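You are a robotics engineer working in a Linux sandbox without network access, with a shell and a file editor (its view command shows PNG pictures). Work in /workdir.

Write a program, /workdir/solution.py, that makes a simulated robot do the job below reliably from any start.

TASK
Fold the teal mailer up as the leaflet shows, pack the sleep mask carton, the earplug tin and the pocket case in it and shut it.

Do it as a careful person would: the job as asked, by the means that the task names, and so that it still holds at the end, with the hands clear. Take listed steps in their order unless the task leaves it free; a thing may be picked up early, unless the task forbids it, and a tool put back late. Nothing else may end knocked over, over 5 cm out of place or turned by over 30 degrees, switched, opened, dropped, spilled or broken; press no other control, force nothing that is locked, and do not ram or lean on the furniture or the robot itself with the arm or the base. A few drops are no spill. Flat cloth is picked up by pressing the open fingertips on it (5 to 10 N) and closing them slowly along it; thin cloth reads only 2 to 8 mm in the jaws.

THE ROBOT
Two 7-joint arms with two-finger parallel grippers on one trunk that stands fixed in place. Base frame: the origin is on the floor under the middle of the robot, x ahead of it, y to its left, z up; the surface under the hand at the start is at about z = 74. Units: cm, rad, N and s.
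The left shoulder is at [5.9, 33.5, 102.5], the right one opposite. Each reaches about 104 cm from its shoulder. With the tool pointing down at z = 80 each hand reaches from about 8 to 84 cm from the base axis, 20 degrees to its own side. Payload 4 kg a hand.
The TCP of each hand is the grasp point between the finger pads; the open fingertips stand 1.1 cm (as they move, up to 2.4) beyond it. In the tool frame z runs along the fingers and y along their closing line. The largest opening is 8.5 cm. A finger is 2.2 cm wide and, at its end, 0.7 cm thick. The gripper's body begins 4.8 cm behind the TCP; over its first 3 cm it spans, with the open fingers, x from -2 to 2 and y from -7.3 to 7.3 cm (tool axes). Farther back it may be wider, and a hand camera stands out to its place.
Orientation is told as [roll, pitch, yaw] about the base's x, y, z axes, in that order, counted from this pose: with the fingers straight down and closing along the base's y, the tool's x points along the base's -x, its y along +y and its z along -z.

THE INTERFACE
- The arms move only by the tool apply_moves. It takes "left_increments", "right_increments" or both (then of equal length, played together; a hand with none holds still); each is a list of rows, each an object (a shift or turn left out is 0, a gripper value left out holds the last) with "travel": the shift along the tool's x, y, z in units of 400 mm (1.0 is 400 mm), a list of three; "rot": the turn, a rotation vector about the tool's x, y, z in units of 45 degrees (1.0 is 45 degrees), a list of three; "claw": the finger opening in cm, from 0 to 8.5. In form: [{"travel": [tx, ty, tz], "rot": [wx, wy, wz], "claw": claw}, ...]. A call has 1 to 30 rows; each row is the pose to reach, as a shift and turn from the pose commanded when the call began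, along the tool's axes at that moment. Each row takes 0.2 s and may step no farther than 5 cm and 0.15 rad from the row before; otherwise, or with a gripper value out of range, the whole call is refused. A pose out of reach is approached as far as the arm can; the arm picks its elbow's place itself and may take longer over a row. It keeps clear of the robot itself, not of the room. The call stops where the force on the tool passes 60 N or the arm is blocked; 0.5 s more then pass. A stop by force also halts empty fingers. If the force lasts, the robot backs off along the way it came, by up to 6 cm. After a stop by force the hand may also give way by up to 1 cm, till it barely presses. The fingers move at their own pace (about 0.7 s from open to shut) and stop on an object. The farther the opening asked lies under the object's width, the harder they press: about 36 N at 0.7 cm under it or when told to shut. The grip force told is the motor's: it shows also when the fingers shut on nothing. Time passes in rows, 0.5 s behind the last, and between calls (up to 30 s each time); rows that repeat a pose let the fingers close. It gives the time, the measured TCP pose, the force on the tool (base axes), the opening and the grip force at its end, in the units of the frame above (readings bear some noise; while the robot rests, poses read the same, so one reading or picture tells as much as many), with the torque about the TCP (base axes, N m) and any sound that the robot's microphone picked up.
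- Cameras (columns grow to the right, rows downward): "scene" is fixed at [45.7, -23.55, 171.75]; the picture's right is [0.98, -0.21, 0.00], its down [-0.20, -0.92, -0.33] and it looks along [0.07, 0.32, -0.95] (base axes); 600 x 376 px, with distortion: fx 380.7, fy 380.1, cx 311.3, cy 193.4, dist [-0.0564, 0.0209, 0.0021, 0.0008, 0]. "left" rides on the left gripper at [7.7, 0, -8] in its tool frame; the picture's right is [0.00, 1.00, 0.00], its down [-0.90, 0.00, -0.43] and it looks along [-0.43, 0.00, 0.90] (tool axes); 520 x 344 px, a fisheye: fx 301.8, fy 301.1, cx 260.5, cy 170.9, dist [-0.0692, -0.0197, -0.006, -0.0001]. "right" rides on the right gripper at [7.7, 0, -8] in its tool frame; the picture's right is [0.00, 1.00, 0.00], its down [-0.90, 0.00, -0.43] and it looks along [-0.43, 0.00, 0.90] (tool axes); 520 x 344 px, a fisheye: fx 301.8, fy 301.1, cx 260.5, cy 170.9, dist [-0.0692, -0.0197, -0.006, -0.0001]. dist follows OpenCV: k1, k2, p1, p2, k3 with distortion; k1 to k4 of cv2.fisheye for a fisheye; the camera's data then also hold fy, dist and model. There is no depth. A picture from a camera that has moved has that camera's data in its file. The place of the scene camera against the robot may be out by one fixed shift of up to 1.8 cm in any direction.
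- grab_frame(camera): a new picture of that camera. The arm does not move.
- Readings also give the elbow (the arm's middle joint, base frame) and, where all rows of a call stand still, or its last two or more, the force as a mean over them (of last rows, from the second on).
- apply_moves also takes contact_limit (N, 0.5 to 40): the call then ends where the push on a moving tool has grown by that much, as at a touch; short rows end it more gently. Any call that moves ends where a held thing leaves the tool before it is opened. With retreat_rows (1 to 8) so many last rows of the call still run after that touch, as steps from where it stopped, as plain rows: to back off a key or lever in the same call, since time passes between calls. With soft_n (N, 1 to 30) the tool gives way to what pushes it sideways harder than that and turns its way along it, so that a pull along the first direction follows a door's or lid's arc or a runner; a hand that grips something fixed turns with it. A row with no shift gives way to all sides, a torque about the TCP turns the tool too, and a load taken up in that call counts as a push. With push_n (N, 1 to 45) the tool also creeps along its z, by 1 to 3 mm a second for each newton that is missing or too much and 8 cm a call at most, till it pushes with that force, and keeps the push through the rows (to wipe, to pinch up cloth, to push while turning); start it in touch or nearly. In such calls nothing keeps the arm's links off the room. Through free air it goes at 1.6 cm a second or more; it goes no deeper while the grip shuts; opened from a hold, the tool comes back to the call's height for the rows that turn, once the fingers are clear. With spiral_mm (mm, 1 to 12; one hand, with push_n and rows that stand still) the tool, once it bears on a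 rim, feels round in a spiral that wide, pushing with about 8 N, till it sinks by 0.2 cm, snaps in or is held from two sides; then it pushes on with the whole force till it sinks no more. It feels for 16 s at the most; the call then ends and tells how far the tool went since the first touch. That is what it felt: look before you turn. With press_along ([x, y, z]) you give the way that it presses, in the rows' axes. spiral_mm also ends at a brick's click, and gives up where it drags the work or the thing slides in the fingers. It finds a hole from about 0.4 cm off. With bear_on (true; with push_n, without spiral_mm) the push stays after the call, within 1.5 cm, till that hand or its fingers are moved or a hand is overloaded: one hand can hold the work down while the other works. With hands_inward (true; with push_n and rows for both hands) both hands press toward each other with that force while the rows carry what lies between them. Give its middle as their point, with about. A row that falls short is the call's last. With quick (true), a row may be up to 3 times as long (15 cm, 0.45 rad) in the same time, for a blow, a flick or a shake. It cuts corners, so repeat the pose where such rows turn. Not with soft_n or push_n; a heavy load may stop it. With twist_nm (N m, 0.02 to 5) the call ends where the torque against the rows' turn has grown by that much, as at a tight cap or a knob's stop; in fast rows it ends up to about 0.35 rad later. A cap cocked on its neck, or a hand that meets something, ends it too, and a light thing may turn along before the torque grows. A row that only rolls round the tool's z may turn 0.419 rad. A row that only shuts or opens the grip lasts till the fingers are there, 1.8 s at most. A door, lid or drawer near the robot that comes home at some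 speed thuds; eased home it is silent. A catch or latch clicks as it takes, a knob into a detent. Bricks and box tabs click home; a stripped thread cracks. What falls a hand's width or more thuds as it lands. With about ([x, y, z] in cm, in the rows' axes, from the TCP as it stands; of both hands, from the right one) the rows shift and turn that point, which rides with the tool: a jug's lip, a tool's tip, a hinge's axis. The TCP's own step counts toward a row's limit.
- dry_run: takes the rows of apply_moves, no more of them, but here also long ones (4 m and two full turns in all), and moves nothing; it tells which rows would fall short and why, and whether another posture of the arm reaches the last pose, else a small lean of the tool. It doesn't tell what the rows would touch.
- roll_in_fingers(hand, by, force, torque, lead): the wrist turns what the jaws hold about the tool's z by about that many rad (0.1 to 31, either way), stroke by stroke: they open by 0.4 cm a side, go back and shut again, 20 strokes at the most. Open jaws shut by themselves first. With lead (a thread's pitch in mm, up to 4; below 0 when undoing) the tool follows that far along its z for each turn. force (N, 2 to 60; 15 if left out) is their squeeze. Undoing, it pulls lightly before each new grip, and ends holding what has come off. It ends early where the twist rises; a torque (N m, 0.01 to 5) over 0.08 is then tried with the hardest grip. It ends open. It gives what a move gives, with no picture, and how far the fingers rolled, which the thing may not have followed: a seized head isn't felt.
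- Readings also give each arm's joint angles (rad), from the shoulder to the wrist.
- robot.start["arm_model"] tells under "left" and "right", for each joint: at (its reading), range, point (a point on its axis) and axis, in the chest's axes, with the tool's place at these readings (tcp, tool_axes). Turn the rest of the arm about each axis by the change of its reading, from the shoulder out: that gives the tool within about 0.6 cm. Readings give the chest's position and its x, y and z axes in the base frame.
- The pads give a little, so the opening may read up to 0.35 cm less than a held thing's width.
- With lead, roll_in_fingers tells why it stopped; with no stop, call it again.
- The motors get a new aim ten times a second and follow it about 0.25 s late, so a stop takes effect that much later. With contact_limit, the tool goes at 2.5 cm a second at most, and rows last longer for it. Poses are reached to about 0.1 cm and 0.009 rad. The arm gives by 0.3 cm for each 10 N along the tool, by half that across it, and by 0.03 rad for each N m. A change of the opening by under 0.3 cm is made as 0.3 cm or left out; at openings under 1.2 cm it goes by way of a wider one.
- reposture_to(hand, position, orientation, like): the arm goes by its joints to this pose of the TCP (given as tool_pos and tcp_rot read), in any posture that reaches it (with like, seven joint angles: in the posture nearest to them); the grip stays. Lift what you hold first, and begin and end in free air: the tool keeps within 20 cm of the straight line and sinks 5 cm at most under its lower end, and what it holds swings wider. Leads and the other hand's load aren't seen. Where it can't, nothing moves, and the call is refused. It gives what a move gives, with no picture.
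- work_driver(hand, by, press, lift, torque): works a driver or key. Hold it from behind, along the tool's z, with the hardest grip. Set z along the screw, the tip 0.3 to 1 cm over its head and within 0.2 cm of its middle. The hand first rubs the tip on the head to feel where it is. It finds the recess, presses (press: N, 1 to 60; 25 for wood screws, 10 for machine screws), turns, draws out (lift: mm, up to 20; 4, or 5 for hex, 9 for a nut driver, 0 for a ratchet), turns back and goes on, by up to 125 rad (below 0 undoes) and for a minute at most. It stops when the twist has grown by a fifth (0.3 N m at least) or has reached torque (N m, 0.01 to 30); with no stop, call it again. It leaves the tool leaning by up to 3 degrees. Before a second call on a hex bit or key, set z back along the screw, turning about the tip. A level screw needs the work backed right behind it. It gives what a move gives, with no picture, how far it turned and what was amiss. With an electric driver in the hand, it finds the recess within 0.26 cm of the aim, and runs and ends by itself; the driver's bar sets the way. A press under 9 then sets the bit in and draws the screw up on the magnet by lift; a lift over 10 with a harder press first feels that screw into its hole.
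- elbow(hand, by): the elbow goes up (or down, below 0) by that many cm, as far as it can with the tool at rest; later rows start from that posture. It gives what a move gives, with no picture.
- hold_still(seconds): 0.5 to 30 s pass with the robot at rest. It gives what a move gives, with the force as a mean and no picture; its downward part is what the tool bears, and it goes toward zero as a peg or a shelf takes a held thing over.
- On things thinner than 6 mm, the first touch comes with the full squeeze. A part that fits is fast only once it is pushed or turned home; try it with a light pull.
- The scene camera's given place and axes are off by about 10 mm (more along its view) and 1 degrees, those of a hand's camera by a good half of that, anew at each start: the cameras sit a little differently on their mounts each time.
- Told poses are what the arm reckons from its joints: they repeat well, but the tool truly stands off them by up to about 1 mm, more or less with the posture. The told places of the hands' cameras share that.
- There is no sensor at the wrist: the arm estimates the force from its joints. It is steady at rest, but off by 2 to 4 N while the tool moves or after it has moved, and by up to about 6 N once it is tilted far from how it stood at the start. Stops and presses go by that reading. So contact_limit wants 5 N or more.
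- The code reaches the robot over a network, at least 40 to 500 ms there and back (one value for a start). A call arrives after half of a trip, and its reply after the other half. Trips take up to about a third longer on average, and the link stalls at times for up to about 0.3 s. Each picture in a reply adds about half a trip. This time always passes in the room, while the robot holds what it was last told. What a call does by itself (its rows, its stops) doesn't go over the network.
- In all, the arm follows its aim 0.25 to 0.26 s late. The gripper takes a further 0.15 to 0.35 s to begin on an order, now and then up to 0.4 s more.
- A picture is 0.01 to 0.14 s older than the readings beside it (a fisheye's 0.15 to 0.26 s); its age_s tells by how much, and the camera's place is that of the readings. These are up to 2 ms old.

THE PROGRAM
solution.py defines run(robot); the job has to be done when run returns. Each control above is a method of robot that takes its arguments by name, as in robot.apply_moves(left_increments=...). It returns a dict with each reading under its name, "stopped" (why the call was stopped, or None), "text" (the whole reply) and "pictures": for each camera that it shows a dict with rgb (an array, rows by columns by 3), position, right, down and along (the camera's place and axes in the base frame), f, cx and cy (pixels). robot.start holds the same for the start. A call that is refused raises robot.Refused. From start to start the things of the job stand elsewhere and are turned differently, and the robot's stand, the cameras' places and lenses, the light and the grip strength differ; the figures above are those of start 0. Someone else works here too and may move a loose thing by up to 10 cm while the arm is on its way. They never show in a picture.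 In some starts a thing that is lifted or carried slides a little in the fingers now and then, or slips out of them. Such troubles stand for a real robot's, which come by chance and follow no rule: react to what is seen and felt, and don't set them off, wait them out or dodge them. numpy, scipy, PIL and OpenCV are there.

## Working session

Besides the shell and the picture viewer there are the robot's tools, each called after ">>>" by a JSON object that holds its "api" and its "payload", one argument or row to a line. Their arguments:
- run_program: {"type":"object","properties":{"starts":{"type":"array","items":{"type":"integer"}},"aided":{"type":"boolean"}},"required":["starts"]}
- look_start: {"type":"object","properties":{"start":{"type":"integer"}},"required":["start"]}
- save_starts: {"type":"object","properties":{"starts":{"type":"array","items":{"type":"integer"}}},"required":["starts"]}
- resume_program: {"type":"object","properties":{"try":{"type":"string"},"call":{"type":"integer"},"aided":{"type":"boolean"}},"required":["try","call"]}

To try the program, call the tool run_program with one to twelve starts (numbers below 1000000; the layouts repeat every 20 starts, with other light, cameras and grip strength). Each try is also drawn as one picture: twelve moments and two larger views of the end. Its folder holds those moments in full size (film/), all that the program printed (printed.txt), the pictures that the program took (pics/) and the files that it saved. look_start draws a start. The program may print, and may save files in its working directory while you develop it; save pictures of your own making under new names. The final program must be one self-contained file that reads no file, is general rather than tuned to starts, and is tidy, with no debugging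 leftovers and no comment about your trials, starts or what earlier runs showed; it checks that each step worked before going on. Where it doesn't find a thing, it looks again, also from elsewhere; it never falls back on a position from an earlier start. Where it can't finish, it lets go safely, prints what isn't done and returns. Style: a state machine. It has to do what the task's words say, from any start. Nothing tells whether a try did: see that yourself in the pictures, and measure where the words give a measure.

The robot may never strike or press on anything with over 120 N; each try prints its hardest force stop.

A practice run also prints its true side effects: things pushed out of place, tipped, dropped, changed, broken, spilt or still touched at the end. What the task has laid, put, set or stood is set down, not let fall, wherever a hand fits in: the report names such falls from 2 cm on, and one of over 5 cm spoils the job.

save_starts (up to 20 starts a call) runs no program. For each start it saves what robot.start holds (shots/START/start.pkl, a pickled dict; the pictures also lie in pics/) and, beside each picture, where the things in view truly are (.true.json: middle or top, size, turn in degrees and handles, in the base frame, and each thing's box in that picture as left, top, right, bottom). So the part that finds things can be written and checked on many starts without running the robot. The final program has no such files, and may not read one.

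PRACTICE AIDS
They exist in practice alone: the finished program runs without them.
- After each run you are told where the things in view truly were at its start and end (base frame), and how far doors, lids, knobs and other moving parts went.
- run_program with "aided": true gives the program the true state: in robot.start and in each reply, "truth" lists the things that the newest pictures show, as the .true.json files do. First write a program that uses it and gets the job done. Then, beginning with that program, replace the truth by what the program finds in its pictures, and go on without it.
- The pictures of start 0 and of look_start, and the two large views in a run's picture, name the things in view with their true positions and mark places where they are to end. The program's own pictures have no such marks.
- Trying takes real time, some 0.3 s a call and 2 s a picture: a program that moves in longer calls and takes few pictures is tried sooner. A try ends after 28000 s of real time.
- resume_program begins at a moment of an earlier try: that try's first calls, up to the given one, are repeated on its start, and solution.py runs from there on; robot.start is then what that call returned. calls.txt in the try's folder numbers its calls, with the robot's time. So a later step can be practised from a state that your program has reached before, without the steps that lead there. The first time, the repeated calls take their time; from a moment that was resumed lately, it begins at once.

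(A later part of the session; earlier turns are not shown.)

```bash
cd /workdir && cat src/e_moves.py; cat dev/harness.py; cat src/z_run.py
```

```text
# ---------------------------------------------------------------- hand poses in the mailer's frame

LID_RAISED = 47                      # the back wall's angle when the lid first rests on the right hand


def hinged(angle, along, under=0.0):
    """(outward, up) from a crease to a point `along` a panel raised by `angle` and `under` its outer face."""
    c, s = cos_sin(angle)
    return along * c + under * s, along * s - under * c


def sweep(start, end, step=8.0):
    """Evenly spaced values or tuples from start to end."""
    return np.linspace(start, end, 1 + max(1, int(np.ceil(np.max(np.abs(np.subtract(end, start))) / step))))


def open_tips(opening, x=0.0, y=0.0):
    return x, y, tip_length(max(opening, 1.0))


def view(side, target, twist, distance, ahead=0.0, left=0.0):
    """The hand's camera looks at a point of the room from that distance."""
    def make(more_ahead, more_left):
        R = tool(twist, ahead + more_ahead, left + more_left)
        return Pose(target - R @ (distance * unit((-0.23, 0, 1)) + vec(7.7, 0, -8)), R, 8.5)

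    return within_reach(side, target, make)


def on_front_edge(frame, first, second, lean=0.0):
    """The two open fingertips in front of the front wall's crease, each at its (outward, up)."""
    a, b = vec(-HALF_U - first[0], -4.6, first[1]), vec(-HALF_U - second[0], 4.6, second[1])
    y, x = unit(b - a), -vec(cos_sin(lean)[0], 0, cos_sin(lean)[1])
    x = unit(x - y * (x @ y))
    return frame.pose((a + b) / 2, np.c_[x, y, np.cross(x, y)], 8.5, open_tips(8.5, -1.1))


def on_front_wall(frame, side, angle=90.0, along=3.0, claw=None, forward=0.0):
    """The jaws astride the front wall, which stands at that angle."""
    def pose(lean, angle=90.0, along=3.0, forward=0.0):
        (out, up), (twist, v) = hinged(angle, along), (270, 3.3) if side == LEFT else (-90, -2.5)
        return frame.pose((-HALF_U - out - forward, v, CARD / 2 + up), turn("y", angle - 90) @ tool(twist, 0, lean), claw)

    return pose(roomy_lean(pose) if side == LEFT else -38, angle, along, forward)


def under_lid(frame, v, above=0.0):
    """The shut right hand, from the right, low enough to get under the lid and high enough to pass over the tray."""
    return frame.pose((12.5, v, 4.2 + above), tool(-75, 0, -70), 0)


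def behind_back_wall(frame, angle, v=-5.0):
    """The shut right hand, from the right, on the outer face of the lid and, past upright, of the back wall."""
    out, up = hinged(angle, np.interp(angle, (95, 125), (9.0, 5.8)), np.interp(angle, (95, 157), (1.2, 0.9)))
    R = tool(np.interp(angle, (LID_RAISED, 85), (-62, 0)), np.interp(angle, (LID_RAISED, 85, 125, 157), (0, 20, 20, 5)),
             -np.interp(angle, (60, 95, 135), (78, 68, 35)))
    return frame.pose((HALF_U + out, v, CARD / 2 + up), R, 0)


def behind_flap(frame, side, end, crease, along, angle, lean, swing, gap=0.0):
    """The shut hand, from its side, on the outer face of an ear or wing whose upright crease is at (u, v, z)."""
    c, s = cos_sin(angle)
    out, inward = hinged(angle, along, CARD / 2 + 0.6 * abs(c) + 0.45 * abs(s) + gap)
    R = turn("z", side * np.interp(angle, (70, 150), (0, swing))) @ tool(110 if side == LEFT else -90, 0, lean * side)
    return frame.pose((end * (crease[0] - inward), side * (crease[1] + out), crease[2]), R, 0)


def under_side_flap(frame, side, angle):
    """The inner finger's back carries the free edge of a side flap, which is raised by that angle.

    The left hand is rolled while it leans, or its elbow would swing out to the room's wall.
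    """
    lean, opening = np.interp(angle, (24, 62), (52, 0)), np.interp(angle, (45, 70), (0, 5))
    twist = np.interp(angle, (24, 42, 60), (60, 30, 0)) if side == LEFT else 0.0
    (out, up), (c, s) = hinged(angle, 13.17, CARD / 2), cos_sin(twist)
    back = (opening / 2 + 0.9) * c + 1.1 * s
    return frame.pose((0, side * (HALF_V + out), CARD / 2 + up), tool(twist, 0, lean * side), opening,
                      (back * s, -side * back * c, tip_length(max(opening, 1.0)) - np.interp(angle, (45, 70), (2.7, 2.3))))


def rolling(frame, side, v, z):
    """The tip of the inner finger at (v, z), the jaws 5 cm open."""
    return frame.pose((0, side * v, z), tool(0), 5, open_tips(5, 0, -side * 2.85))


def astride_roll(frame, side, opening, z, roll=0.0):
    """The jaws astride a side wall, the outer finger on its outer face."""
    return frame.pose((0, side * (HALF_V + CARD / 2 - max(opening, 0.9) / 2), z), tool(0, 0, side * roll), opening,
                      open_tips(opening))


def on_back_ear(frame, side, back, above=0.0, claw=None):
    """The jaws astride a folded back ear, the back wall standing at that angle."""
    swing = turn("y", 90 - back)
    R = swing @ tool(0, -20)
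    return frame.pose(vec(HALF_U, side * 8.65, CARD / 2) + swing @ vec(-2.9, 0, 3.0) - above * R[:, 2], R, claw)


def on_lid_edge(frame, side, back, claw):
    """The jaws astride the upright lid, near its top corner on that side."""
    R = tool(90 * side, 0, 25 * side)
    return frame.pose(vec(HALF_U, side * 5.3, 16.1) - back * R[:, 2], R, claw)


def lid_and_tuck(lid, tuck):
    """In (u, z): the tuck's crease, and the directions and outer normals of the lid and the tuck."""
    def direction(angle):
        c, s = cos_sin(angle)
        return vec(-s, c), vec(c, s)

    return vec(HALF_U, RIM) + LID * direction(lid)[0], direction(lid), direction(lid + tuck)


def on_tuck(frame, lid, tuck, v=-5.2, claw=None):
    """The level right hand pinches the tuck from the right."""
    crease, _, (along, _) = lid_and_tuck(lid, tuck)
    (u, z), x = crease + 4.3 * along, -vec(along[0], 0, along[1])
    return frame.pose((u, v, z), np.c_[x, np.cross((0, 1, 0), x), (0, 1, 0)], claw)


def spanning(frame, first, second):
    """The right hand's fingertips at two points (u, z), from the first toward the second."""
    opening, way = min(8.5, np.linalg.norm(second - first)), unit(second - first)
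    u, z = first + way * opening / 2
    R = turn("y", -np.degrees(np.arctan2(way[1], way[0]))) @ tool(-90, 0, -20)
    return frame.pose((u, 2.5, z), R, opening, open_tips(opening, -1.1))


def cage(frame, lid, tuck, along, gap=0.0):
    """One fingertip on the outer face of the tuck, `along` it, the other on that of the lid."""
    crease, (lid_way, lid_out), (tuck_way, tuck_out) = lid_and_tuck(lid, tuck)
    return spanning(frame, crease + along * tuck_way + (CARD / 2 + gap) * tuck_out,
                    crease - 3.3 * lid_way + (CARD / 2 + gap + np.interp(tuck, (95, 112), (0.3, 0.1))) * lid_out)


def on_lid(frame, lid, height=0.0):
    """The rear fingertip on the lid, the other out in front of the box."""
    crease, (way, out), _ = lid_and_tuck(lid, 0)
    point = crease - 3.3 * way + CARD / 2 * out + (0, height)
    return spanning(frame, point + (-6, 0.3), point)


def on_thing(frame, name, point, claw=None):
    """The right hand's jaws on a thing whose foot is at that point. The tin goes near the lid, so the hand leans off it."""
    lean = 15 if name == "tin" else 3
    return frame.pose(np.add(point, (0, 0, 0.4 + 1.1 * cos_sin(lean)[1])), tool(0, -lean), claw,
                      open_tips(THINGS[name].grip))




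import json, traceback, pickle, glob, os, time
np.set_printoptions(precision=1,suppress=True,linewidth=200)
def log(*a): open('log.txt','a').write(' '.join(str(x) for x in a)+'\n')
KEY={'front wall':'front','back wall':'back','lid':'lid','tuck flap':'tuck'}
for _s in HAND:
    for _a,_b in (('front ear','front ear'),('back ear','back ear'),('outer wall','outer'),('wall top','strip'),('inner wall','inner'),('lid wing','wing')):
        KEY[f'{HAND[_s]} {_a}']=(_b,_s)
NM={'carton':'sleep mask carton','tin':'earplug tin','case':'pocket case'}
def ab(k): return k[:2].upper() if isinstance(k,str) else HAND[k[1]][0]+''.join(w[0] for w in k[0].split())
class Wrapped:
    def __init__(s,robot): s.r=robot; s.start=robot.start; s.Refused=robot.Refused; s.n=0; s.T={}; s.all={}; s.last=robot.start
    def __getattr__(s,name):
        def f(**kw):
            r=getattr(s.r,name)(**kw); s.n+=1; s.last=r
            if 'left_elbow' in r: open('joints.txt','a').write(' '.join(f'{v:.2f}' for v in [s.n]+[x for h in ('left','right') for k in ('tool_pos','tcp_rot','elbow','joint angles') for x in r[h+'_'+k]])+'\n')
            for t in r.get('truth') or []:
                if name=='grab_frame': s.T[t['name'].replace('teal mailer ','')]=t
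            s.all.update(s.T)
            ex=[l[:200] for l in r['text'].split('\n') if not l.startswith(('left_','right_','chest','clock','left joints','right joints'))]
            ex=[l for l in ex if name!='grab_frame' or 'heard' in l]
            if ex and (r.get('stopped') or any('heard' in l or 'far as' in l for l in ex)): log('   !',s.n,ex)
            return r
        return f
class Dev(Job):
    def true_state(s):
        T=s.robot.T; st={KEY[n]:t['now'] for n,t in T.items() if n in KEY}
        if 'teal mailer' in T: m=T['teal mailer']; st.update(x=m['centre'][0],y=m['centre'][1],yaw=wrap(m['yaw']+90))
        return st
    def hands(s):
        F=s.frame
        return ' '.join(f"|{HAND[h][0]}{F.local(s.arms.point(h))} F{(s.arms.force(h)@F.axes).round(0)} o{s.arms.opening(h):.2f}" for h in HAND if F.local(s.arms.point(h))[2]<22)
    def peek(s,tag,cams=None):
        if not PEEK or not any(s.sname.startswith(p) for p in PEEK): return
        s.robot.T={}
        for c in cams or CAMS: s.arms.listen(s.robot.grab_frame(camera=c))
        t=s.true_state(); m=s.robot.T.get('teal mailer',{}); old=getattr(s,'seen',{})
        log(f'  {s.robot.n} {tag}',s.hands(),m.get('centre'),round(t.get('yaw',0)),'t',m.get('tilt'),' '.join(f'{ab(k)}{v:.0f}' for k,v in t.items() if k not in POSE_KEYS and abs(v-old.get(k,0))>1.5),s.items() if s.sname.startswith('pack') else [(ab(KEY[n]),s.frame.local(v['centre']).round(1).tolist()) for n,v in s.robot.T.items() if KEY.get(n) in (('wing',-1),('back ear',-1),'lid')] if tag in ('lifted','entered') else '')
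        s.seen={**old,**{k:v for k,v in t.items() if abs(v-old.get(k,0))>1.5}}
    def shoot(s,side):
        p=super().shoot(side); p.n=s.robot.n; return p
    def measure(s,pictures,spans,**kw):
        prior=dict(s.box); t0=time.time(); sup=super().measure(pictures,spans,**kw); t=s.true_state()
        rec=dict(pics=[(p.n,p.side) for p in pictures],prior=prior,spans=spans,errors=dict(s.errors),truth=t,state=s.sname,fit=dict(s.box))
        pickle.dump(rec,open(f'look{s.robot.n:04d}.pkl','wb'))
        sh=sup
        keys=[k for k in t if k not in POSE_KEYS and (k in spans or abs(t[k]-s.box[k])>8)]
        log(f'  {s.robot.n} look',np.array([s.box[k] for k in POSE_KEYS]),'err',np.array([s.box[k]-t.get(k,np.nan) for k in POSE_KEYS]),f'sup {sh:.2f}',' '.join(f'{ab(k)} {s.box[k]:.0f}/{t[k]:.0f}' for k in keys))
        s.seen={**getattr(s,'seen',{}),**t}
        if TRUTH: s.box.update(t)
        s.robot.T={}
        return sup
    def look(s,*a,**k):
        s.robot.T={}; return super().look(*a,**k)
    def item_err(s,name,p):
        t=s.robot.T.get(NM[name])
        if p is None or t is None: return f'{name} {p is not None}/{t is not None}'
        return f'{name}({p.x:.1f},{p.y:.1f}) e{np.array([p.x-t["centre"][0],p.y-t["centre"][1],wrap(p.yaw-t["yaw"],THINGS[name].symmetry),p.top+TABLE-t["foot_top_z"][1]])}'
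    def locate(s,near):
        s.robot.T={}; CONTRAST.clear(); r=super().locate(near)
        log(f'  {s.robot.n} locate',*[s.item_err(n,s.places[n]) for n in THINGS if n in r],np.round(CONTRAST,2)*100); return r
    def items(s):
        return ' '.join(f'{n}{s.frame.local(t["centre"])}t{t["tilt"]}' for n in NM if (t:=s.robot.T.get(NM[n])))
    def pick(s,name):
        CONTRAST.clear(); r=super().pick(name); log(f'  {s.robot.n} picked',s.hands(),np.round(CONTRAST,2)*100); return r
    def step(s,name,subject,creases):
        s.sname=name; a=s.arms
        if 'clock' not in s.robot.last: a.note(s.robot.hold_still(seconds=0.5))
        keep={k:v for k,v in s.__dict__.items() if k not in ('robot','arms','pictures')}
        pickle.dump(dict(job=keep,arms=dict(base=a.base,goal=a.goal,clicks=a.clicks),n=s.robot.n,sig=sig(getattr(s.robot,'last',s.robot.start)),T=s.robot.all),open(f'ckpt{s.robot.n:04d}.pkl','wb'))
        log(f'{s.robot.n} == {name} {subject} try{s.tries} t={a.reply["clock"]:.0f}')
        if name==STOP: raise SystemExit
        try: return super().step(name,subject,creases)
        except (Trouble,s.robot.Refused) as e:
            log('  TROUBLE',s.robot.n,str(e)[:200],[f'{f.name}:{f.lineno}' for f in traceback.extract_tb(e.__traceback__)][2:],s.hands())
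            if HALT:
                for c in ('scene','left','right'): s.robot.grab_frame(camera=c)
                raise SystemExit
            raise
def sig(r): return (round(r['clock'],1),)+tuple(np.round(r['left_tool_pos']+r['right_tool_pos'],1))
class U(pickle.Unpickler):
    def find_class(s,m,n): return globals()[n] if n in ('Pose','Thing') else super().find_class(m,n)
_dump=pickle.dump
def plain(o):
    if isinstance(o,Pose): return ('POSE',)+tuple(o)
    if isinstance(o,Place): return ('PLACE',)+tuple(o)
    if isinstance(o,dict): return {k:plain(v) for k,v in o.items()}
    return o
def unplain(o):
    if isinstance(o,tuple) and len(o)==4 and isinstance(o[0],str) and o[0]=='POSE': return Pose(*o[1:])
    if isinstance(o,tuple) and len(o)==5 and isinstance(o[0],str) and o[0]=='PLACE': return Place(*o[1:])
    if isinstance(o,dict): return {k:unplain(v) for k,v in o.items()}
    return o
class pickle:
    import pickle as P
    dump=staticmethod(lambda o,f: _dump(plain(o),f))
    load=staticmethod(lambda f: unplain(pickle.P.load(f)))
def run(robot):
    try:
        job=Dev(Wrapped(robot))
        if robot.start['clock']>1:
            me=np.array(sig(robot.start)); best=None
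            for f in sorted(glob.glob('/workdir/runs/*/ckpt*.pkl'))[::-1][:400]:
                c=pickle.load(open(f,'rb')); d=np.abs(np.array(c['sig'])-me); d=d[1:].max()+0.02*d[0]
                if best is None or d<best[0]: best=(d,c,f)
            d,c,f=best; log('resume',f,round(d,2))
            job.__dict__.update(c['job']); job.before=dict(job.box); job.arms.__dict__.update(c['arms']); job.robot.n=c['n']; job.robot.all=c['T']
            for h in HAND:
                if np.array_equal(job.arms.base[h].p,job.arms.goal[h].p): job.arms.goal[h]=job.arms.base[h]
        job.run(); log(job.robot.n,'end',job.arms.reply['clock'])
    except SystemExit: pass
    except Exception: log(traceback.format_exc()[-900:])
def run(robot):
    Job(robot).run()
```

```bash
cd /workdir && sed -n 1,300p src/f_job.py
```

```text
# ---------------------------------------------------------------- the state machine

SIDE_LEAN = {LEFT: 45, RIGHT: 64}    # the left elbow has to keep off the room's wall
PACKED_AT = {"carton": (0.5, CARD), "tin": (2.4, CARD + THICK), "case": (-2.3, CARD + THICK)}    # u and foot


def both(name):
    return [(name, side) for side in HAND]


def ears(side):
    return [("back ear", side), ("front ear", side)]


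def roll(side):
    return [("outer", side), ("strip", side), ("inner", side)]


class Job:
    """Each state does one step and checks it. After trouble the hands let go, look again and repeat the state."""

    STATES = [                       # the step, what it acts on, and the creases that it moves
        ("survey", (), []),
        ("find_tray", (), []),
        ("square_up", (), []),
        ("raise_front_wall", (), ["front"] + both("front ear")),
        ("raise_back_wall", (), ["back", "front"]),
        ("crease_back_wall", (), ["back"] + both("back ear")),
        ("fold_ears", (LEFT,), ["front", "back"] + ears(LEFT)),
        ("fold_ears", (RIGHT,), ["front", "back"] + ears(RIGHT)),
        ("roll_side", (RIGHT,), roll(RIGHT) + ["front", "back"]),
        ("roll_side", (LEFT,), roll(LEFT)),
        *[("pack", (name,), []) for name in THINGS],
        ("fold_wing", (LEFT,), ["lid", ("wing", LEFT)]),
        ("fold_wing", (RIGHT,), ["lid", ("wing", RIGHT)]),
        ("shut_lid", (), ["lid", "tuck"]),
    ]
    TRIES = 5

    def __init__(self, robot):
        self.robot, self.arms = robot, Arms(robot)
        self.errors = {side: np.zeros(6) for side in HAND}
        self.box, self.edge, self.tray, self.places = flat_blank(), None, None, {}
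        self.before, self.state, self.tries = self.box, 0, 0

    def run(self):
        while self.state < len(self.STATES):
            try:
                self.step(*self.STATES[self.state])
                self.state, self.tries = self.state + 1, 0
            except (Trouble, self.robot.Refused) as trouble:
                print(f"{self.STATES[self.state][0]}: {trouble}")
                self.arms.let_go()
                self.tries += 1
                if self.tries == self.TRIES:
                    print("Not done:", ", ".join(name for name, _, _ in self.STATES[self.state:]))
                    return
        print("The mailer is folded, packed and shut.")

    def step(self, name, subject, creases):
        self.arms.start_afresh(*HAND)
        if self.tries and self.tray is not None:
            self.look({crease: 100 for crease in creases}, aheads=(8, -16))
        self.before = dict(self.box)
        getattr(self, name)(*subject)

    # ------------------------------------------------------------ looking

    @property
    def frame(self):
        return Frame(self.box["x"], self.box["y"], self.box["yaw"])

    def shoot(self, side):
        reply = self.arms.listen(self.robot.grab_frame(camera=HAND[side]))
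        return Picture(side, reply["pictures"][HAND[side]], self.errors[side])

    def look(self, spans=None, sides=HAND, target=(2, 0, 5), aheads=(-16,)):
        """Photograph the mailer with the free hands and measure its place and the angles in `spans`."""
        arms, pictures = self.arms, []
        for ahead in aheads:
            arms.play({side: arms.way_home(side)[:not pictures]
                       + [view(side, self.frame.world(target), 75 * side, 34, ahead, 34 * side)] for side in sides})
            pictures += [self.shoot(side) for side in sides]
        self.measure(pictures, spans or {})

    def measure(self, pictures, spans):
        box, support = fit_mailer(pictures, self.box, self.before, spans)
        if support < 0.45:
            raise Trouble("the mailer does not look as expected")
        self.box = box
        return support

    def expect(self, crease, least):
        if self.box[crease] < least:
            raise Trouble(f"{crease} stands at only {self.box[crease]:.0f} degrees")

    def locate(self, near):
        """Photograph a spot on the table from three sides. Returns the names of the loose things found round it."""
        arms, pictures = self.arms, []
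        arms.move(RIGHT, arms.way_home(RIGHT)[0])
        for twist, ahead, left in ((-170, 0, 0), (-90, 0, 20), (-10, -12, 0)):
            arms.move(RIGHT, view(RIGHT, vec(*near[:2], TABLE + 2), twist, 35, ahead, left))
            pictures.append(self.shoot(RIGHT))
        found = {name: find_thing(pictures, name, near, 18) for name in (THINGS if self.tray is None else self.places)}
        self.places.update({name: place for name, place in found.items() if place})
        return {name for name in found if found[name]}

    def search(self, name):
        """Look for a thing where it was last seen, then all over the right half of the table."""
        spots = [self.places[name]] if name in self.places else []
        for spot in spots + [(self.edge + x, y) for y in (-18, 0, -34) for x in (24, 10, 38)]:
            if name in self.locate(spot) or name in self.places and self.in_box(name):
                return
        raise Trouble(f"the {name} is not in sight")

    def in_box(self, name):
        u, v, _ = self.frame.local((*self.places[name][:2], 0))
        return abs(u) < HALF_U - 1 and abs(v) < HALF_V - 2

    # ------------------------------------------------------------ where the mailer has room

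    def clear_of_tray(self, x, y, yaw):
        """The pose, moved to the left as far as the low parts of the mailer need to pass the tray."""
        placed = place_panels({**self.box, "x": x, "y": y, "yaw": yaw})
        card = np.vstack([SAMPLES[name][0] @ R.T + t for name, (R, t) in placed.items()])
        gaps = self.tray[:, None] - card[card[:, 2] < TABLE + 3, :2]
        return vec(x, y + np.max(gaps[abs(gaps[..., 0]) < 1.0, 1] + 1.0, initial=0.0), yaw)

    def route(self, x, y=14.0, count=12):
        """Poses from where the mailer lies to its working place at that x, square to the robot."""
        start = vec(self.box["x"], self.box["y"], wrap(self.box["yaw"]))
        return np.array([start] + [self.clear_of_tray(*pose)
                                   for pose in np.linspace(start, self.clear_of_tray(x, y, 0.0), count)[1:]])

    def box_route(self, y):
        return self.route(max(45.0, self.edge + 15), y)

    # ------------------------------------------------------------ moves that several states share

    def press(self, side, point, R, depth, claw=0, slide=0.0):
        """Come down on a flat panel and hold it to the table."""
        at = open_tips(claw)
        low = vec(*point, CARD + 1.1 * abs(R[2, 0]) + (claw / 2 + 0.45) * abs(R[2, 1]))
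        self.arms.move(side, self.frame.pose(low + 9 * UP, R, claw, at), self.frame.pose(low + UP, R, claw, at))
        self.arms.move(side, self.frame.pose(low, R, claw, at),
                       self.frame.pose(low + (slide, 0, -depth), R, claw, at), step=0.5)
        if self.arms.force(side)[2] < 8:
            raise Trouble("the hand does not bear on the card")

    def unpress(self, side):
        self.arms.move(side, self.arms.shift(side, 2.5 * UP), step=0.7)

    def pinch(self, side):
        self.arms.grip(side, 0)
        if not self.arms.pinches(side):
            raise Trouble("no card between the jaws")

    def take_front_wall(self, side):
        """Pinch the front wall and hold it upright."""
        forward = 3.5 * cos_sin(self.box["front"])[0]
        self.arms.move(side, *[on_front_wall(self.frame, side, 90, z, 6, forward) for z in (19, 4)],
                       on_front_wall(self.frame, side, claw=6))
        self.pinch(side)
        self.box["front"] = 90

    def leave_front_wall(self, side):
        self.arms.grip(side, 4)
        self.arms.move(side, on_front_wall(self.frame, side, along=13))
        self.box["front"] = 89 if self.box["outer", RIGHT] > 80 else 84

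    def hold_at_working_place(self, side, y=14.0):
        """Take the box by its front wall and draw it over the table to that y, or as near as the tray allows."""
        self.take_front_wall(side)
        route = self.box_route(y)
        self.arms.move(side, *[on_front_wall(Frame(*pose), side) for pose in route[1:]], step=1.5)
        self.box.update(zip(POSE_KEYS, route[-1]))

    def move_box(self, y):
        route = self.box_route(y)
        if np.any(abs(route[-1] - route[0]) > (3, 2, 8)):
            self.hold_at_working_place(RIGHT, y)
            self.leave_front_wall(RIGHT)
            self.look()
            self.arms.rest(*HAND)

    def fold_flap(self, side, end, crease, along, start, most, swing, hold, sag=0.0):
        """Push an ear or a wing round its upright crease, so far and for so long that it springs back to square.

        `sag` tells how far outside the crease's place the flap begins, as its wall leans outward.
        """
        def pose(angle, gap=0.0, by=(0, 0, 0)):
            p, R, claw = behind_flap(self.frame, side, end, crease, along, angle, SIDE_LEAN[side], swing, gap)
            return Pose(p + self.frame.axes @ np.add(by, (end * np.interp(angle, (50, 130), (sag, 0)), 0, 0)), R, claw)

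        start = min(start, 0)
        self.arms.move(side, pose(start, 1.8, (0, 3 * side, 7)), pose(start, 1.8, (0, 3 * side, 1)), pose(start, 1.8),
                       *map(pose, sweep(start, most, 12)), step=3)
        if hold + self.tries:
            self.arms.wait(hold + self.tries)
        self.arms.move(side, *map(pose, sweep(most - 15, 50, 20)), pose(50, 0, (0, 3 * side, 4)))

    # ------------------------------------------------------------ states: getting ready

    def survey(self):
        """Find the mailer, learn from it how the hand cameras truly sit, and find the table's edge."""
        arms, offset = self.arms, 4 * self.tries * (-1) ** self.tries
        arms.play({side: [Pose(vec(33 + abs(offset), 24 * side + 4 + offset, 110), tool(10 * side), 8.5)] for side in HAND})
        pictures = [self.shoot(side) for side in HAND]
        self.box = find_mailer(pictures)
        for side in HAND:
            arms.rest(-side)
            for twist, ahead in ((10, 0), (90, 0), (175, -5)):
                arms.move(side, view(side, self.frame.world((5, 0, 0)), twist * side, 38, ahead))
                pictures.append(self.shoot(side))
        self.box, support = fit_edges(pictures, self.box, {"x": 3, "y": 3, "yaw": 5}, self.errors, (16, 12, 8, 5, 3, 3))
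        self.edge = find_table_edge(pictures)
        if support < 0.7 or self.edge is None:
            self.errors = {side: np.zeros(6) for side in HAND}
            raise Trouble("the pictures do not agree")

    def find_tray(self):
        """Find the three things and from them the tray, which the mailer has to keep off."""
        self.search("tin")
        self.locate(self.places["tin"])
        for name in THINGS:
            if name not in self.places:
                self.search(name)
        self.tray = tray_outline(self.places)

    def square_up(self):
        """Slide the flat blank, under a fingertip of each hand, until its lid points away from the robot."""
        arms = self.arms
        for _ in range(10):
            self.look(target=(5, 0, 0))
            route = self.route(self.edge + 15.3)
            change = route - route[0]
            if np.all(abs(change[-1]) < (0.8, 1.2, 4)):
                return
            route = route[0] + 1.15 * change[np.all(abs(change) < (12, 12, 36), axis=1)]
            corners = [vec(8.5 * a, 10.8 * b, 0) for a in (1, -1) for b in (1, -1)]
            corner = max(corners, key=lambda c: (turn("z", route[:, 2].mean()) @ c)[1])

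            def tips(poses, z):
                def tip(side, place):
                    return within_reach(side, place, lambda ahead, left: Frame().pose(
                        place - TABLE * UP, tool(45 * side, ahead, left), 0))

                return {side: [tip(side, Frame(*pose).world(side * corner + z * UP)) for pose in poses] for side in HAND}

            arms.play(tips(route[:1], 9))
            arms.play(tips(route[:1], 1.2))
            arms.play(tips(route[:1], -0.2), step=0.4)
            arms.play(tips(route, -0.2), step=1.0)
            arms.play(tips(route[-1:], 2), step=0.7)
            self.box.update(zip(POSE_KEYS, route[0] + 0.85 * (route[-1] - route[0])))
        raise Trouble("the blank does not follow the fingers")

    # ------------------------------------------------------------ states: folding

    def raise_front_wall(self):
        """The left hand pins the floor; the right one works its fingertips under the front wall and lifts it."""
        arms = self.arms
        if self.box["front"] > 50:
            return
        if self.tries:
            self.square_up()
        arms.play({LEFT: [self.frame.pose((6, 5, 20), tool(180, 28, 28), 0)], RIGHT: arms.way_home(RIGHT)})
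        arms.swing_elbow(LEFT, [-0.5, 1.05, -0.45, 1.1, 0.2, 1.9, 0.1])
        self.press(LEFT, (3.2, 2), tool(180, 32, 28), 1.4, slide=-0.7)
        arms.move(RIGHT, view(RIGHT, self.frame.world((-8, 0, 0)), -20, 27, 0, -20))
        self.measure([self.shoot(RIGHT)], {})
        frame, edge = self.frame, 6.25
        arms.move(RIGHT, *[on_front_edge(frame, (edge + 1, z), (edge + 1.5, z)) for z in (9, 0.5)])
        arms.move(RIGHT, on_front_edge(frame, (edge + 1, -0.25), (edge + 1.5, -0.25)), step=0.3)
        z, r = frame.local(arms.point(RIGHT, open_tips(8.5, -1.1)))[2] - 0.03, edge - 0.6
        arms.move(RIGHT, on_front_edge(frame, (edge + 1, z), (edge + 1.5, z)),
                  on_front_edge(frame, (r, z - 0.1), (r + 0.5, z)), step=0.4)
        arms.move(RIGHT, on_front_edge(frame, (r - 0.1, z + 1), (r + 0.5, z)),
                  on_front_edge(frame, (r + 0.5, z + 1), (r - 0.1, z)),
                  on_front_edge(frame, (r + 0.4, z + 0.6), (r - 0.2, z + 0.6)), pace=0.04)

        def carrying(angle):
            c, s = cos_sin(angle)
            tip = (np.interp(angle, (60, 90), (r, 5.0)) * c,
                   np.interp(angle, (60, 90), (edge, 5.2)) * s - np.interp(angle, (22, 60, 90), (1.1, 1.2, 0)))
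            return on_front_edge(frame, tip, tip, np.interp(angle, (15, 70), (0, 10)))

        arms.move(RIGHT, *map(carrying, sweep(22, 158, 10)), step=0.8)
        arms.wait(25)
        arms.move(RIGHT, *map(carrying, sweep(150, 90, 15)))
        arms.move(RIGHT, *[on_front_edge(frame, tip, tip, 10) for tip in ((3, 6), (edge, 8))], step=2)
        arms.move(RIGHT, frame.pose((-8, -18, 18), tool(-20, 0, -20), 8.5))
        self.unpress(LEFT)
        arms.start_afresh(*HAND)
        self.box.update({"front": 85, ("front ear", LEFT): -30, ("front ear", RIGHT): -30})
        self.look({"front": 85, ("front ear", LEFT): 30, ("front ear", RIGHT): 30})
        self.expect("front", 50)

    def raise_back_wall(self):
        """Lift the blank by its front wall so that a finger gets under the lid, and fold the back wall upright."""
```

```bash
cd /workdir && sed -n 300,600p src/f_job.py
```

```text
        """Lift the blank by its front wall so that a finger gets under the lid, and fold the back wall upright."""
        arms, frame = self.arms, self.frame
        if self.box["back"] > 40:
            return
        self.take_front_wall(LEFT)
        arms.move(RIGHT, under_lid(frame, -19, 12), under_lid(frame, -19))
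        down, tilt = arms.goal[LEFT], turn(frame.axes[:, 0], -12)
        if arms.move(LEFT, Pose(down.p + frame.axes @ vec(2.5, 0, 15.5), tilt @ down.R, None), step=2, carrying=True):
            raise Trouble("the blank slipped out of the jaws")
        self.peek("lifted")
        arms.move(RIGHT, under_lid(frame, -9), behind_back_wall(frame, LID_RAISED), step=2)
        self.peek("entered")
        arms.move(LEFT, down._replace(p=down.p + 6 * UP), down, step=1.5)
        self.peek("lowered")
        self.leave_front_wall(LEFT)
        lean = roomy_lean(lambda lean: frame.pose((-0.2, 1, 0), tool(270, -8, lean)))
        self.press(LEFT, (-0.2, 1), tool(270, -8, lean), 0.8)
        arms.move(RIGHT, *[behind_back_wall(frame, a) for a in sweep(LID_RAISED, 97)])
        arms.wait(8 + 4 * self.tries)
        self.peek("up")
        arms.move(RIGHT, *[behind_back_wall(frame, a) for a in sweep(90, LID_RAISED)], behind_back_wall(frame, LID_RAISED, -19))
        self.unpress(LEFT)
        self.box.update(front=84, back=47)
        self.look({"front": 15, "back": 47})
        self.expect("back", 40)

    def crease_back_wall(self):
        """The left hand pins the side flap; the right one folds the back wall far over, so that it stays up."""
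        self.raise_back_wall()
        arms, frame = self.arms, self.frame
        arms.move(LEFT, frame.pose((0, 18.5, 16), tool(270, 0, 15)))
        self.press(LEFT, (0, 18.5), tool(270, 0, 15), 1.1, claw=8)
        arms.move(RIGHT, under_lid(frame, -19, 12), under_lid(frame, -19))
        arms.move(RIGHT, under_lid(frame, -9), *[behind_back_wall(frame, a) for a in sweep(LID_RAISED, 178, 6)], step=1.5)
        arms.move(RIGHT, *[behind_back_wall(frame, a) for a in sweep(170, 60, 10)], behind_back_wall(frame, 60, -19), step=2)
        self.unpress(LEFT)
        self.box.update({"front": 80, "back": 75, ("back ear", LEFT): -14, ("back ear", RIGHT): -14})
        self.look({"front": 20, "back": 50, "lid": 10, ("back ear", LEFT): 20, ("back ear", RIGHT): 20})
        self.expect("back", 58)

    def fold_ears(self, side):
        """One hand holds the front wall upright while the other folds the two ears on its side."""
        back_ear, front_ear = ears(side)
        self.hold_at_working_place(-side)
        self.look({"back": 10}, [side])
        self.arms.move(side, self.frame.pose((3, 15 * side, 22), tool(90 * side, 0, 35 * side), 0))
        if self.box[back_ear] < 80:
            self.fold_flap(side, 1, (HALF_U + 0.3, EAR_V, 2.6), 3.8, self.box[back_ear], 168, 57 - 0.6 * SIDE_LEAN[side], 15,
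                           2.6 / np.tan(np.radians(self.box["back"])) - 0.3)
        if self.box[front_ear] < 80:
            self.fold_flap(side, -1, (HALF_U, EAR_V, 3.0), 3.6, self.box[front_ear], 162, 0, 15)
        self.leave_front_wall(-side)
        self.box.update({back_ear: 90, front_ear: 90})
        self.look({"back": 12, "front": 10, back_ear: 110, front_ear: 110}, aheads=(8, -16))
        for ear in ears(side):
            self.expect(ear, 80)

    def lift_side_flap(self, side):
        """The holding hand tips the box, so that the other gets under the flat side flap and can raise it."""
        arms, frame, holder = self.arms, self.frame, -side
        down, under = arms.goal[holder], under_side_flap(frame, side, 24)
        pivot = frame.world((0, holder * HALF_V, 0))
        tipped = [Pose(pivot + R @ (down.p - pivot), R @ down.R, None)
                  for R in (turn(frame.axes[:, 0], side * angle) for angle in sweep(0, 18, 3))]
        outside = under._replace(p=under.p - 3.9 * under.R[:, 2])
        arms.move(side, outside._replace(p=outside.p + 13 * UP), outside)
        arms.move(holder, *tipped)
        arms.move(side, under, step=1.5)
        arms.move(holder, *tipped[::-1])
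        for stretch in ((24, 34), (34, 48), (48, 64), (64, 82)):
            arms.move(side, *[under_side_flap(frame, side, a) for a in sweep(*stretch, 4)[1:]], step=1, pace=0.06)

    def lock_side(self, side):
        """Squeeze the inner wall against the outer one until its tabs click into the floor's slots."""
        arms, frame = self.arms, self.frame
        arms.move(side, rolling(frame, side, 4.7, 5), rolling(frame, side, 4.7, 3.5), step=1)
        clicks = arms.clicks
        for opening, z in ((4.6, 1.6), (3.8, 1.0), (3.0, 0.8), (2.3, 0.8), (1.7, 0.8), (1.3, 0.8)):
            arms.move(side, astride_roll(frame, side, opening, z), step=0.5)
        for opening in (0.95, 0.6, 0.3, 0, 0):
            arms.move(side, astride_roll(frame, side, opening, 0.7))
            arms.wait(3)
            if arms.opening(side) < 0.75:
                raise Trouble("the side wall is not between the jaws")
            if opening < 0.9 and arms.opening(side) < 1.1:
                arms.move(side, arms.shift(side, -UP), step=0.3)
                arms.wait(4)
                arms.move(side, arms.shift(side, UP))
            if arms.clicks > clicks:
                break
        else:
            raise Trouble("the tabs do not click home")
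        arms.grip(side, 3)
        arms.move(side, arms.shift(side, 8 * UP))
        arms.move(side, frame.pose((0, side * 8.2, 8), tool(0), 0))
        arms.move(side, frame.pose((0, side * 8.2, 4.8), tool(0)), step=0.3)
        self.unpress(side)

    def roll_side(self, side):
        """Raise a side flap, roll it over the two ears and lock it. For the first side, hold the back wall upright."""
        arms, holder = self.arms, -side
        self.hold_at_working_place(holder, 14.0 if side == RIGHT else 10.0)
        self.look({"back": 10}, [side])
        frame = self.frame
        if self.box["outer", side] < 35:
            self.lift_side_flap(side)
        else:
            arms.move(side, rolling(frame, side, 17, 22), rolling(frame, side, 17, 8), under_side_flap(frame, side, 82), step=2)
        arms.move(side, *[rolling(frame, side, *tip) for tip in ((8.2, 10.6), (6.5, 9.8), (5.2, 8.4), (4.7, 6.4))], step=1)
        self.peek("half")
        if side == RIGHT:
            self.leave_front_wall(holder)
            arms.start_afresh(holder)
            arms.move(holder, *[on_back_ear(frame, holder, self.box["back"], above, 4) for above in (11, 5, 0)])
            self.pinch(holder)
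            arms.move(holder, *[on_back_ear(frame, holder, a) for a in sweep(self.box["back"], 95, 4)])
            arms.move(holder, on_back_ear(frame, holder, 91))
            self.peek("upright")
        self.box.update(zip(roll(side) + ears(side), (90, 93, 86, 90, 90)))
        self.lock_side(side)
        arms.grip(holder, 4)
        arms.move(holder, arms.shift(holder, -10 * arms.goal[holder].R[:, 2]))
        self.box.update(front=89, back=89)
        self.look({("outer", side): 20, "lid": 10})
        self.expect(("outer", side), 82)

    # ------------------------------------------------------------ states: packing

    def carry(self, name, *poses, **options):
        """Move the right hand with a thing in its jaws. If it is lost, remember where."""
        arms = self.arms
        why = arms.move(RIGHT, *poses, carrying=True, **options)
        if abs(arms.opening(RIGHT) + 0.1 - THINGS[name].grip) > 0.45 or "left the tool" in (why or ""):
            self.places[name] = Place(*arms.point(RIGHT)[:2], self.places[name].yaw, TRAY_FLOOR + THICK)
            raise Trouble(f"the {name} is not in the jaws")
        return why

    def pick(self, name):
        """Hover over a thing until a picture shows it right between the jaws, then take it."""
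        arms, width, frame = self.arms, THINGS[name].grip, grasp_frame(name, self.places)
        arms.move(RIGHT, on_thing(frame, name, (0, 0, 24), 8.5))
        for _ in range(5):
            arms.move(RIGHT, on_thing(frame, name, (0, 0, 10)))
            picture, place, aimed = self.shoot(RIGHT), self.places[name], frame
            place = find_thing([picture], name, place, 4, place.top) or find_thing([picture], name, place, 12, place.top)
            self.places[name] = place or self.places[name]
            frame = grasp_frame(name, self.places)
            if np.linalg.norm(frame.origin - aimed.origin) < 0.6 and abs(frame.yaw - aimed.yaw) < 25:
                break
        foot = np.clip(self.places[name].top - THICK - 0.2, TRAY_FLOOR - 0.1 * self.tries, 3)
        arms.move(RIGHT, on_thing(frame, name, (0, 0, 7), width + 1.1), on_thing(frame, name, (0, 0, foot + 2.3)))
        arms.move(RIGHT, on_thing(frame, name, (0, 0, foot)), step=0.5, contact_limit=9)
        if frame.local(arms.point(RIGHT, open_tips(width)))[2] > foot + 1.4:
            raise Trouble(f"a finger has met something beside the {name}")
        arms.grip(RIGHT, width - 0.8)
        self.carry(name, on_thing(frame, name, (0, 0, 3)), step=1)
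        return frame

    def pack(self, name):
        """Carry a thing round the upright lid and set it down on the box's middle line.

        The hand has room only there, so the carton goes on the floor and the other two go on top of it.
        """
        arms, (u, foot) = self.arms, PACKED_AT[name]
        arms.rest(LEFT)
        self.search(name)
        if self.in_box(name):
            del self.places[name]
            return
        self.move_box(float(np.clip(self.places[name].y + 23, self.box["y"], 26)))
        source, frame, entry = self.pick(name), self.frame, 0.0 if name == "carton" else u
        self.carry(name, on_thing(source, name, (0, 0, 8.5)),
                   *[on_thing(frame, name, (*spot, 8.5)) for spot in ((-1.5, -22), (-1.5, -10), (entry, 0))], step=3)
        self.peek("over")
        for _ in range(3):
            if name == "carton":
                frame = self.aim_carton()
            self.carry(name, *[on_thing(frame, name, point) for point in (
                (entry, 0, 8.5), (entry, 0, foot + 0.9), (u, 0, foot + 0.6), (u, 0, CARD - 0.2))], step=0.5, contact_limit=9)
            if frame.local(arms.point(RIGHT))[2] < 5:
                break
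            self.carry(name, on_thing(frame, name, (entry, 0, 8.5)))
            self.measure([self.shoot(RIGHT)], {})
            frame = self.frame
        else:
            self.carry(name, on_thing(frame, name, (-1.5, -22, 8.5)), on_thing(source, name, (0, 0, 8.5)))
            self.carry(name, on_thing(source, name, (0, 0, 0)), step=0.5, contact_limit=9)
            raise Trouble(f"the {name} does not go in")
        self.peek("down")
        arms.grip(RIGHT, THINGS[name].grip + 0.9)
        arms.move(RIGHT, arms.shift(RIGHT, 3 * UP), on_thing(frame, name, (0, 0, 14)), step=1.5)
        self.peek("inside")
        arms.move(RIGHT, on_thing(frame, name, (-3, -8, 26), 8.5))
        del self.places[name]

    def aim_carton(self):
        """The carton has little room, so see how it sits in the jaws. Returns the box's frame, shifted to suit."""
        frame, foot = self.frame, self.arms.point(RIGHT, open_tips(THINGS["carton"].grip)) - 0.45 * UP
        held = find_thing([self.shoot(RIGHT)], "carton", foot, 2.5, foot[2] - TABLE + THICK)
        slid = (vec(held.x, held.y, 0) - foot) @ frame.axes[:, 0] if held else 0.0
        return Frame(*frame.world((-np.clip(slid, -0.8, 2.5), 0, 0))[:2], frame.yaw)

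    # ------------------------------------------------------------ states: shutting

    def fold_wing(self, side):
        """One hand holds the lid's top edge while the other folds the wing on its side."""
        self.move_box(10.0)
        arms, frame, wing = self.arms, self.frame, ("wing", side)
        arms.move(side, frame.pose((6, 20 * side, 26), tool(90 * side, 0, 45 * side), 0))
        arms.move(-side, on_lid_edge(frame, -side, 13, 5), on_lid_edge(frame, -side, 0, 5))
        self.pinch(-side)
        self.fold_flap(side, 1, (HALF_U, LID_V, 13.0), 4.0, 0, 168, 64 - 0.6 * SIDE_LEAN[side], 0)
        arms.move(side, arms.shift(side, 8 * UP))
        arms.grip(-side, 5)
        arms.move(-side, on_lid_edge(frame, -side, 13, 5))
        self.box[wing] = 85
        self.look({wing: 85, "lid": 10})
        self.expect(wing, 78)

    def crease_tuck(self):
        """Pinch the tuck from the right, bend the lid far down and back, then the tuck."""
        arms, frame, lid, tuck = self.arms, self.frame, self.box["lid"], self.box["tuck"]
        arms.move(RIGHT, frame.pose((6, -22, 24), tool(-90, 0, -75), 4), frame.pose((6, -22, 22), tool(-180, 0, -85)),
                  on_tuck(frame, lid, tuck, -14), on_tuck(frame, lid, tuck))
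        self.pinch(RIGHT)
        self.check_hold()
        bends = ((lid, tuck), (42, 15), (80, 10), (42, 45), (42, 97), (42, 52))
        arms.move(RIGHT, *[on_tuck(frame, *b) for pair in zip(bends, bends[1:]) for b in sweep(*pair, 6)[1:]])
        arms.grip(RIGHT, 4)
        arms.move(RIGHT, on_tuck(frame, 42, 52, -18), frame.pose((-5, -18, 24), tool(-90, 0, -60), 8))
        self.box.update(lid=40, tuck=46)

    def hold_down(self):
        """The left hand, nearly level, bears on the top of the left wall, where it is clear of the lid and its wing."""
        def holding(v, z):
            return self.frame.pose((3.2, v, z), tool(180, 0, 80), 0, (0, -0.7, 2.4))

        self.arms.move(LEFT, holding(12.5, 24), holding(11, 7.6), holding(8.35, 7.4))
        self.arms.move(LEFT, holding(8.35, 5.5), step=0.4)
        self.check_hold()

    def check_hold(self):
        if self.arms.force(LEFT)[2] < 6:
            raise Trouble("the left hand does not bear on the box")

    def steer_tuck(self):
        """With a fingertip on the lid and one on the tuck, bend the tuck under and lower it behind the front wall."""
        def follow(*bends):
            for pair in zip(bends, bends[1:]):
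                arms.move(RIGHT, *[cage(frame, *bend) for bend in sweep(*pair, 3)[1:]])
                self.check_hold()
                self.peek("cage")

        arms, frame, start = self.arms, self.frame, (self.box["lid"], self.box["tuck"], 3.8)
        arms.move(RIGHT, cage(frame, *start, 3), cage(frame, *start, 0.3))
        follow(start, (58, 68, 3.8), (58, 82, 3.8), (51, 97, 3.8), (47, 112, 3.8))
        for tuck in (122, 130, 138):
            way_in = (47, 112, 3.8), (47, tuck, 3.8), (60, tuck, 3.6), (70, tuck - 9, 2.9)
            follow(*way_in)
            if np.linalg.norm(arms.force(RIGHT)) < 10:
                return
            follow(*way_in[::-1])
        raise Trouble("the tuck does not pass the front wall")

    def shut_lid(self):
        """The left hand holds the box down; the right one steers the tuck in and presses the lid home."""
        arms, frame = self.arms, self.frame
        self.hold_down()
        if self.box["tuck"] < 35:
            self.crease_tuck()
        self.peek("creased")
        self.check_hold()
        arms.move(RIGHT, frame.pose((-4, -4, 23), tool(-90, 0, -20), 8.5))
        if self.box["lid"] < 72:
            self.steer_tuck()
        arms.move(RIGHT, on_lid(frame, 70))
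        self.peek("onlid")
        arms.move(RIGHT, *[on_lid(frame, a) for a in (78, 85, 90, 93)], step=0.4)
        self.peek("shut")
        arms.move(RIGHT, on_lid(frame, 90, 8), step=0.6)
        self.unpress(LEFT)
        self.box.update(lid=90, tuck=88)
        self.look({"lid": 50})
        self.expect("lid", 83)
        arms.rest(*HAND)
```

```bash
cd /workdir && dev/mk "PEEK=[]; STOP=None; TRUTH=False; HALT=False; CAMS=('scene','right')" && tail -c 300 solution.py
```

```text
ot.all=c['T']
            for h in HAND:
                if np.array_equal(job.arms.base[h].p,job.arms.goal[h].p): job.arms.goal[h]=job.arms.base[h]
        job.run(); log(job.robot.n,'end',job.arms.reply['clock'])
    except SystemExit: pass
    except Exception: log(traceback.format_exc()[-900:])
```

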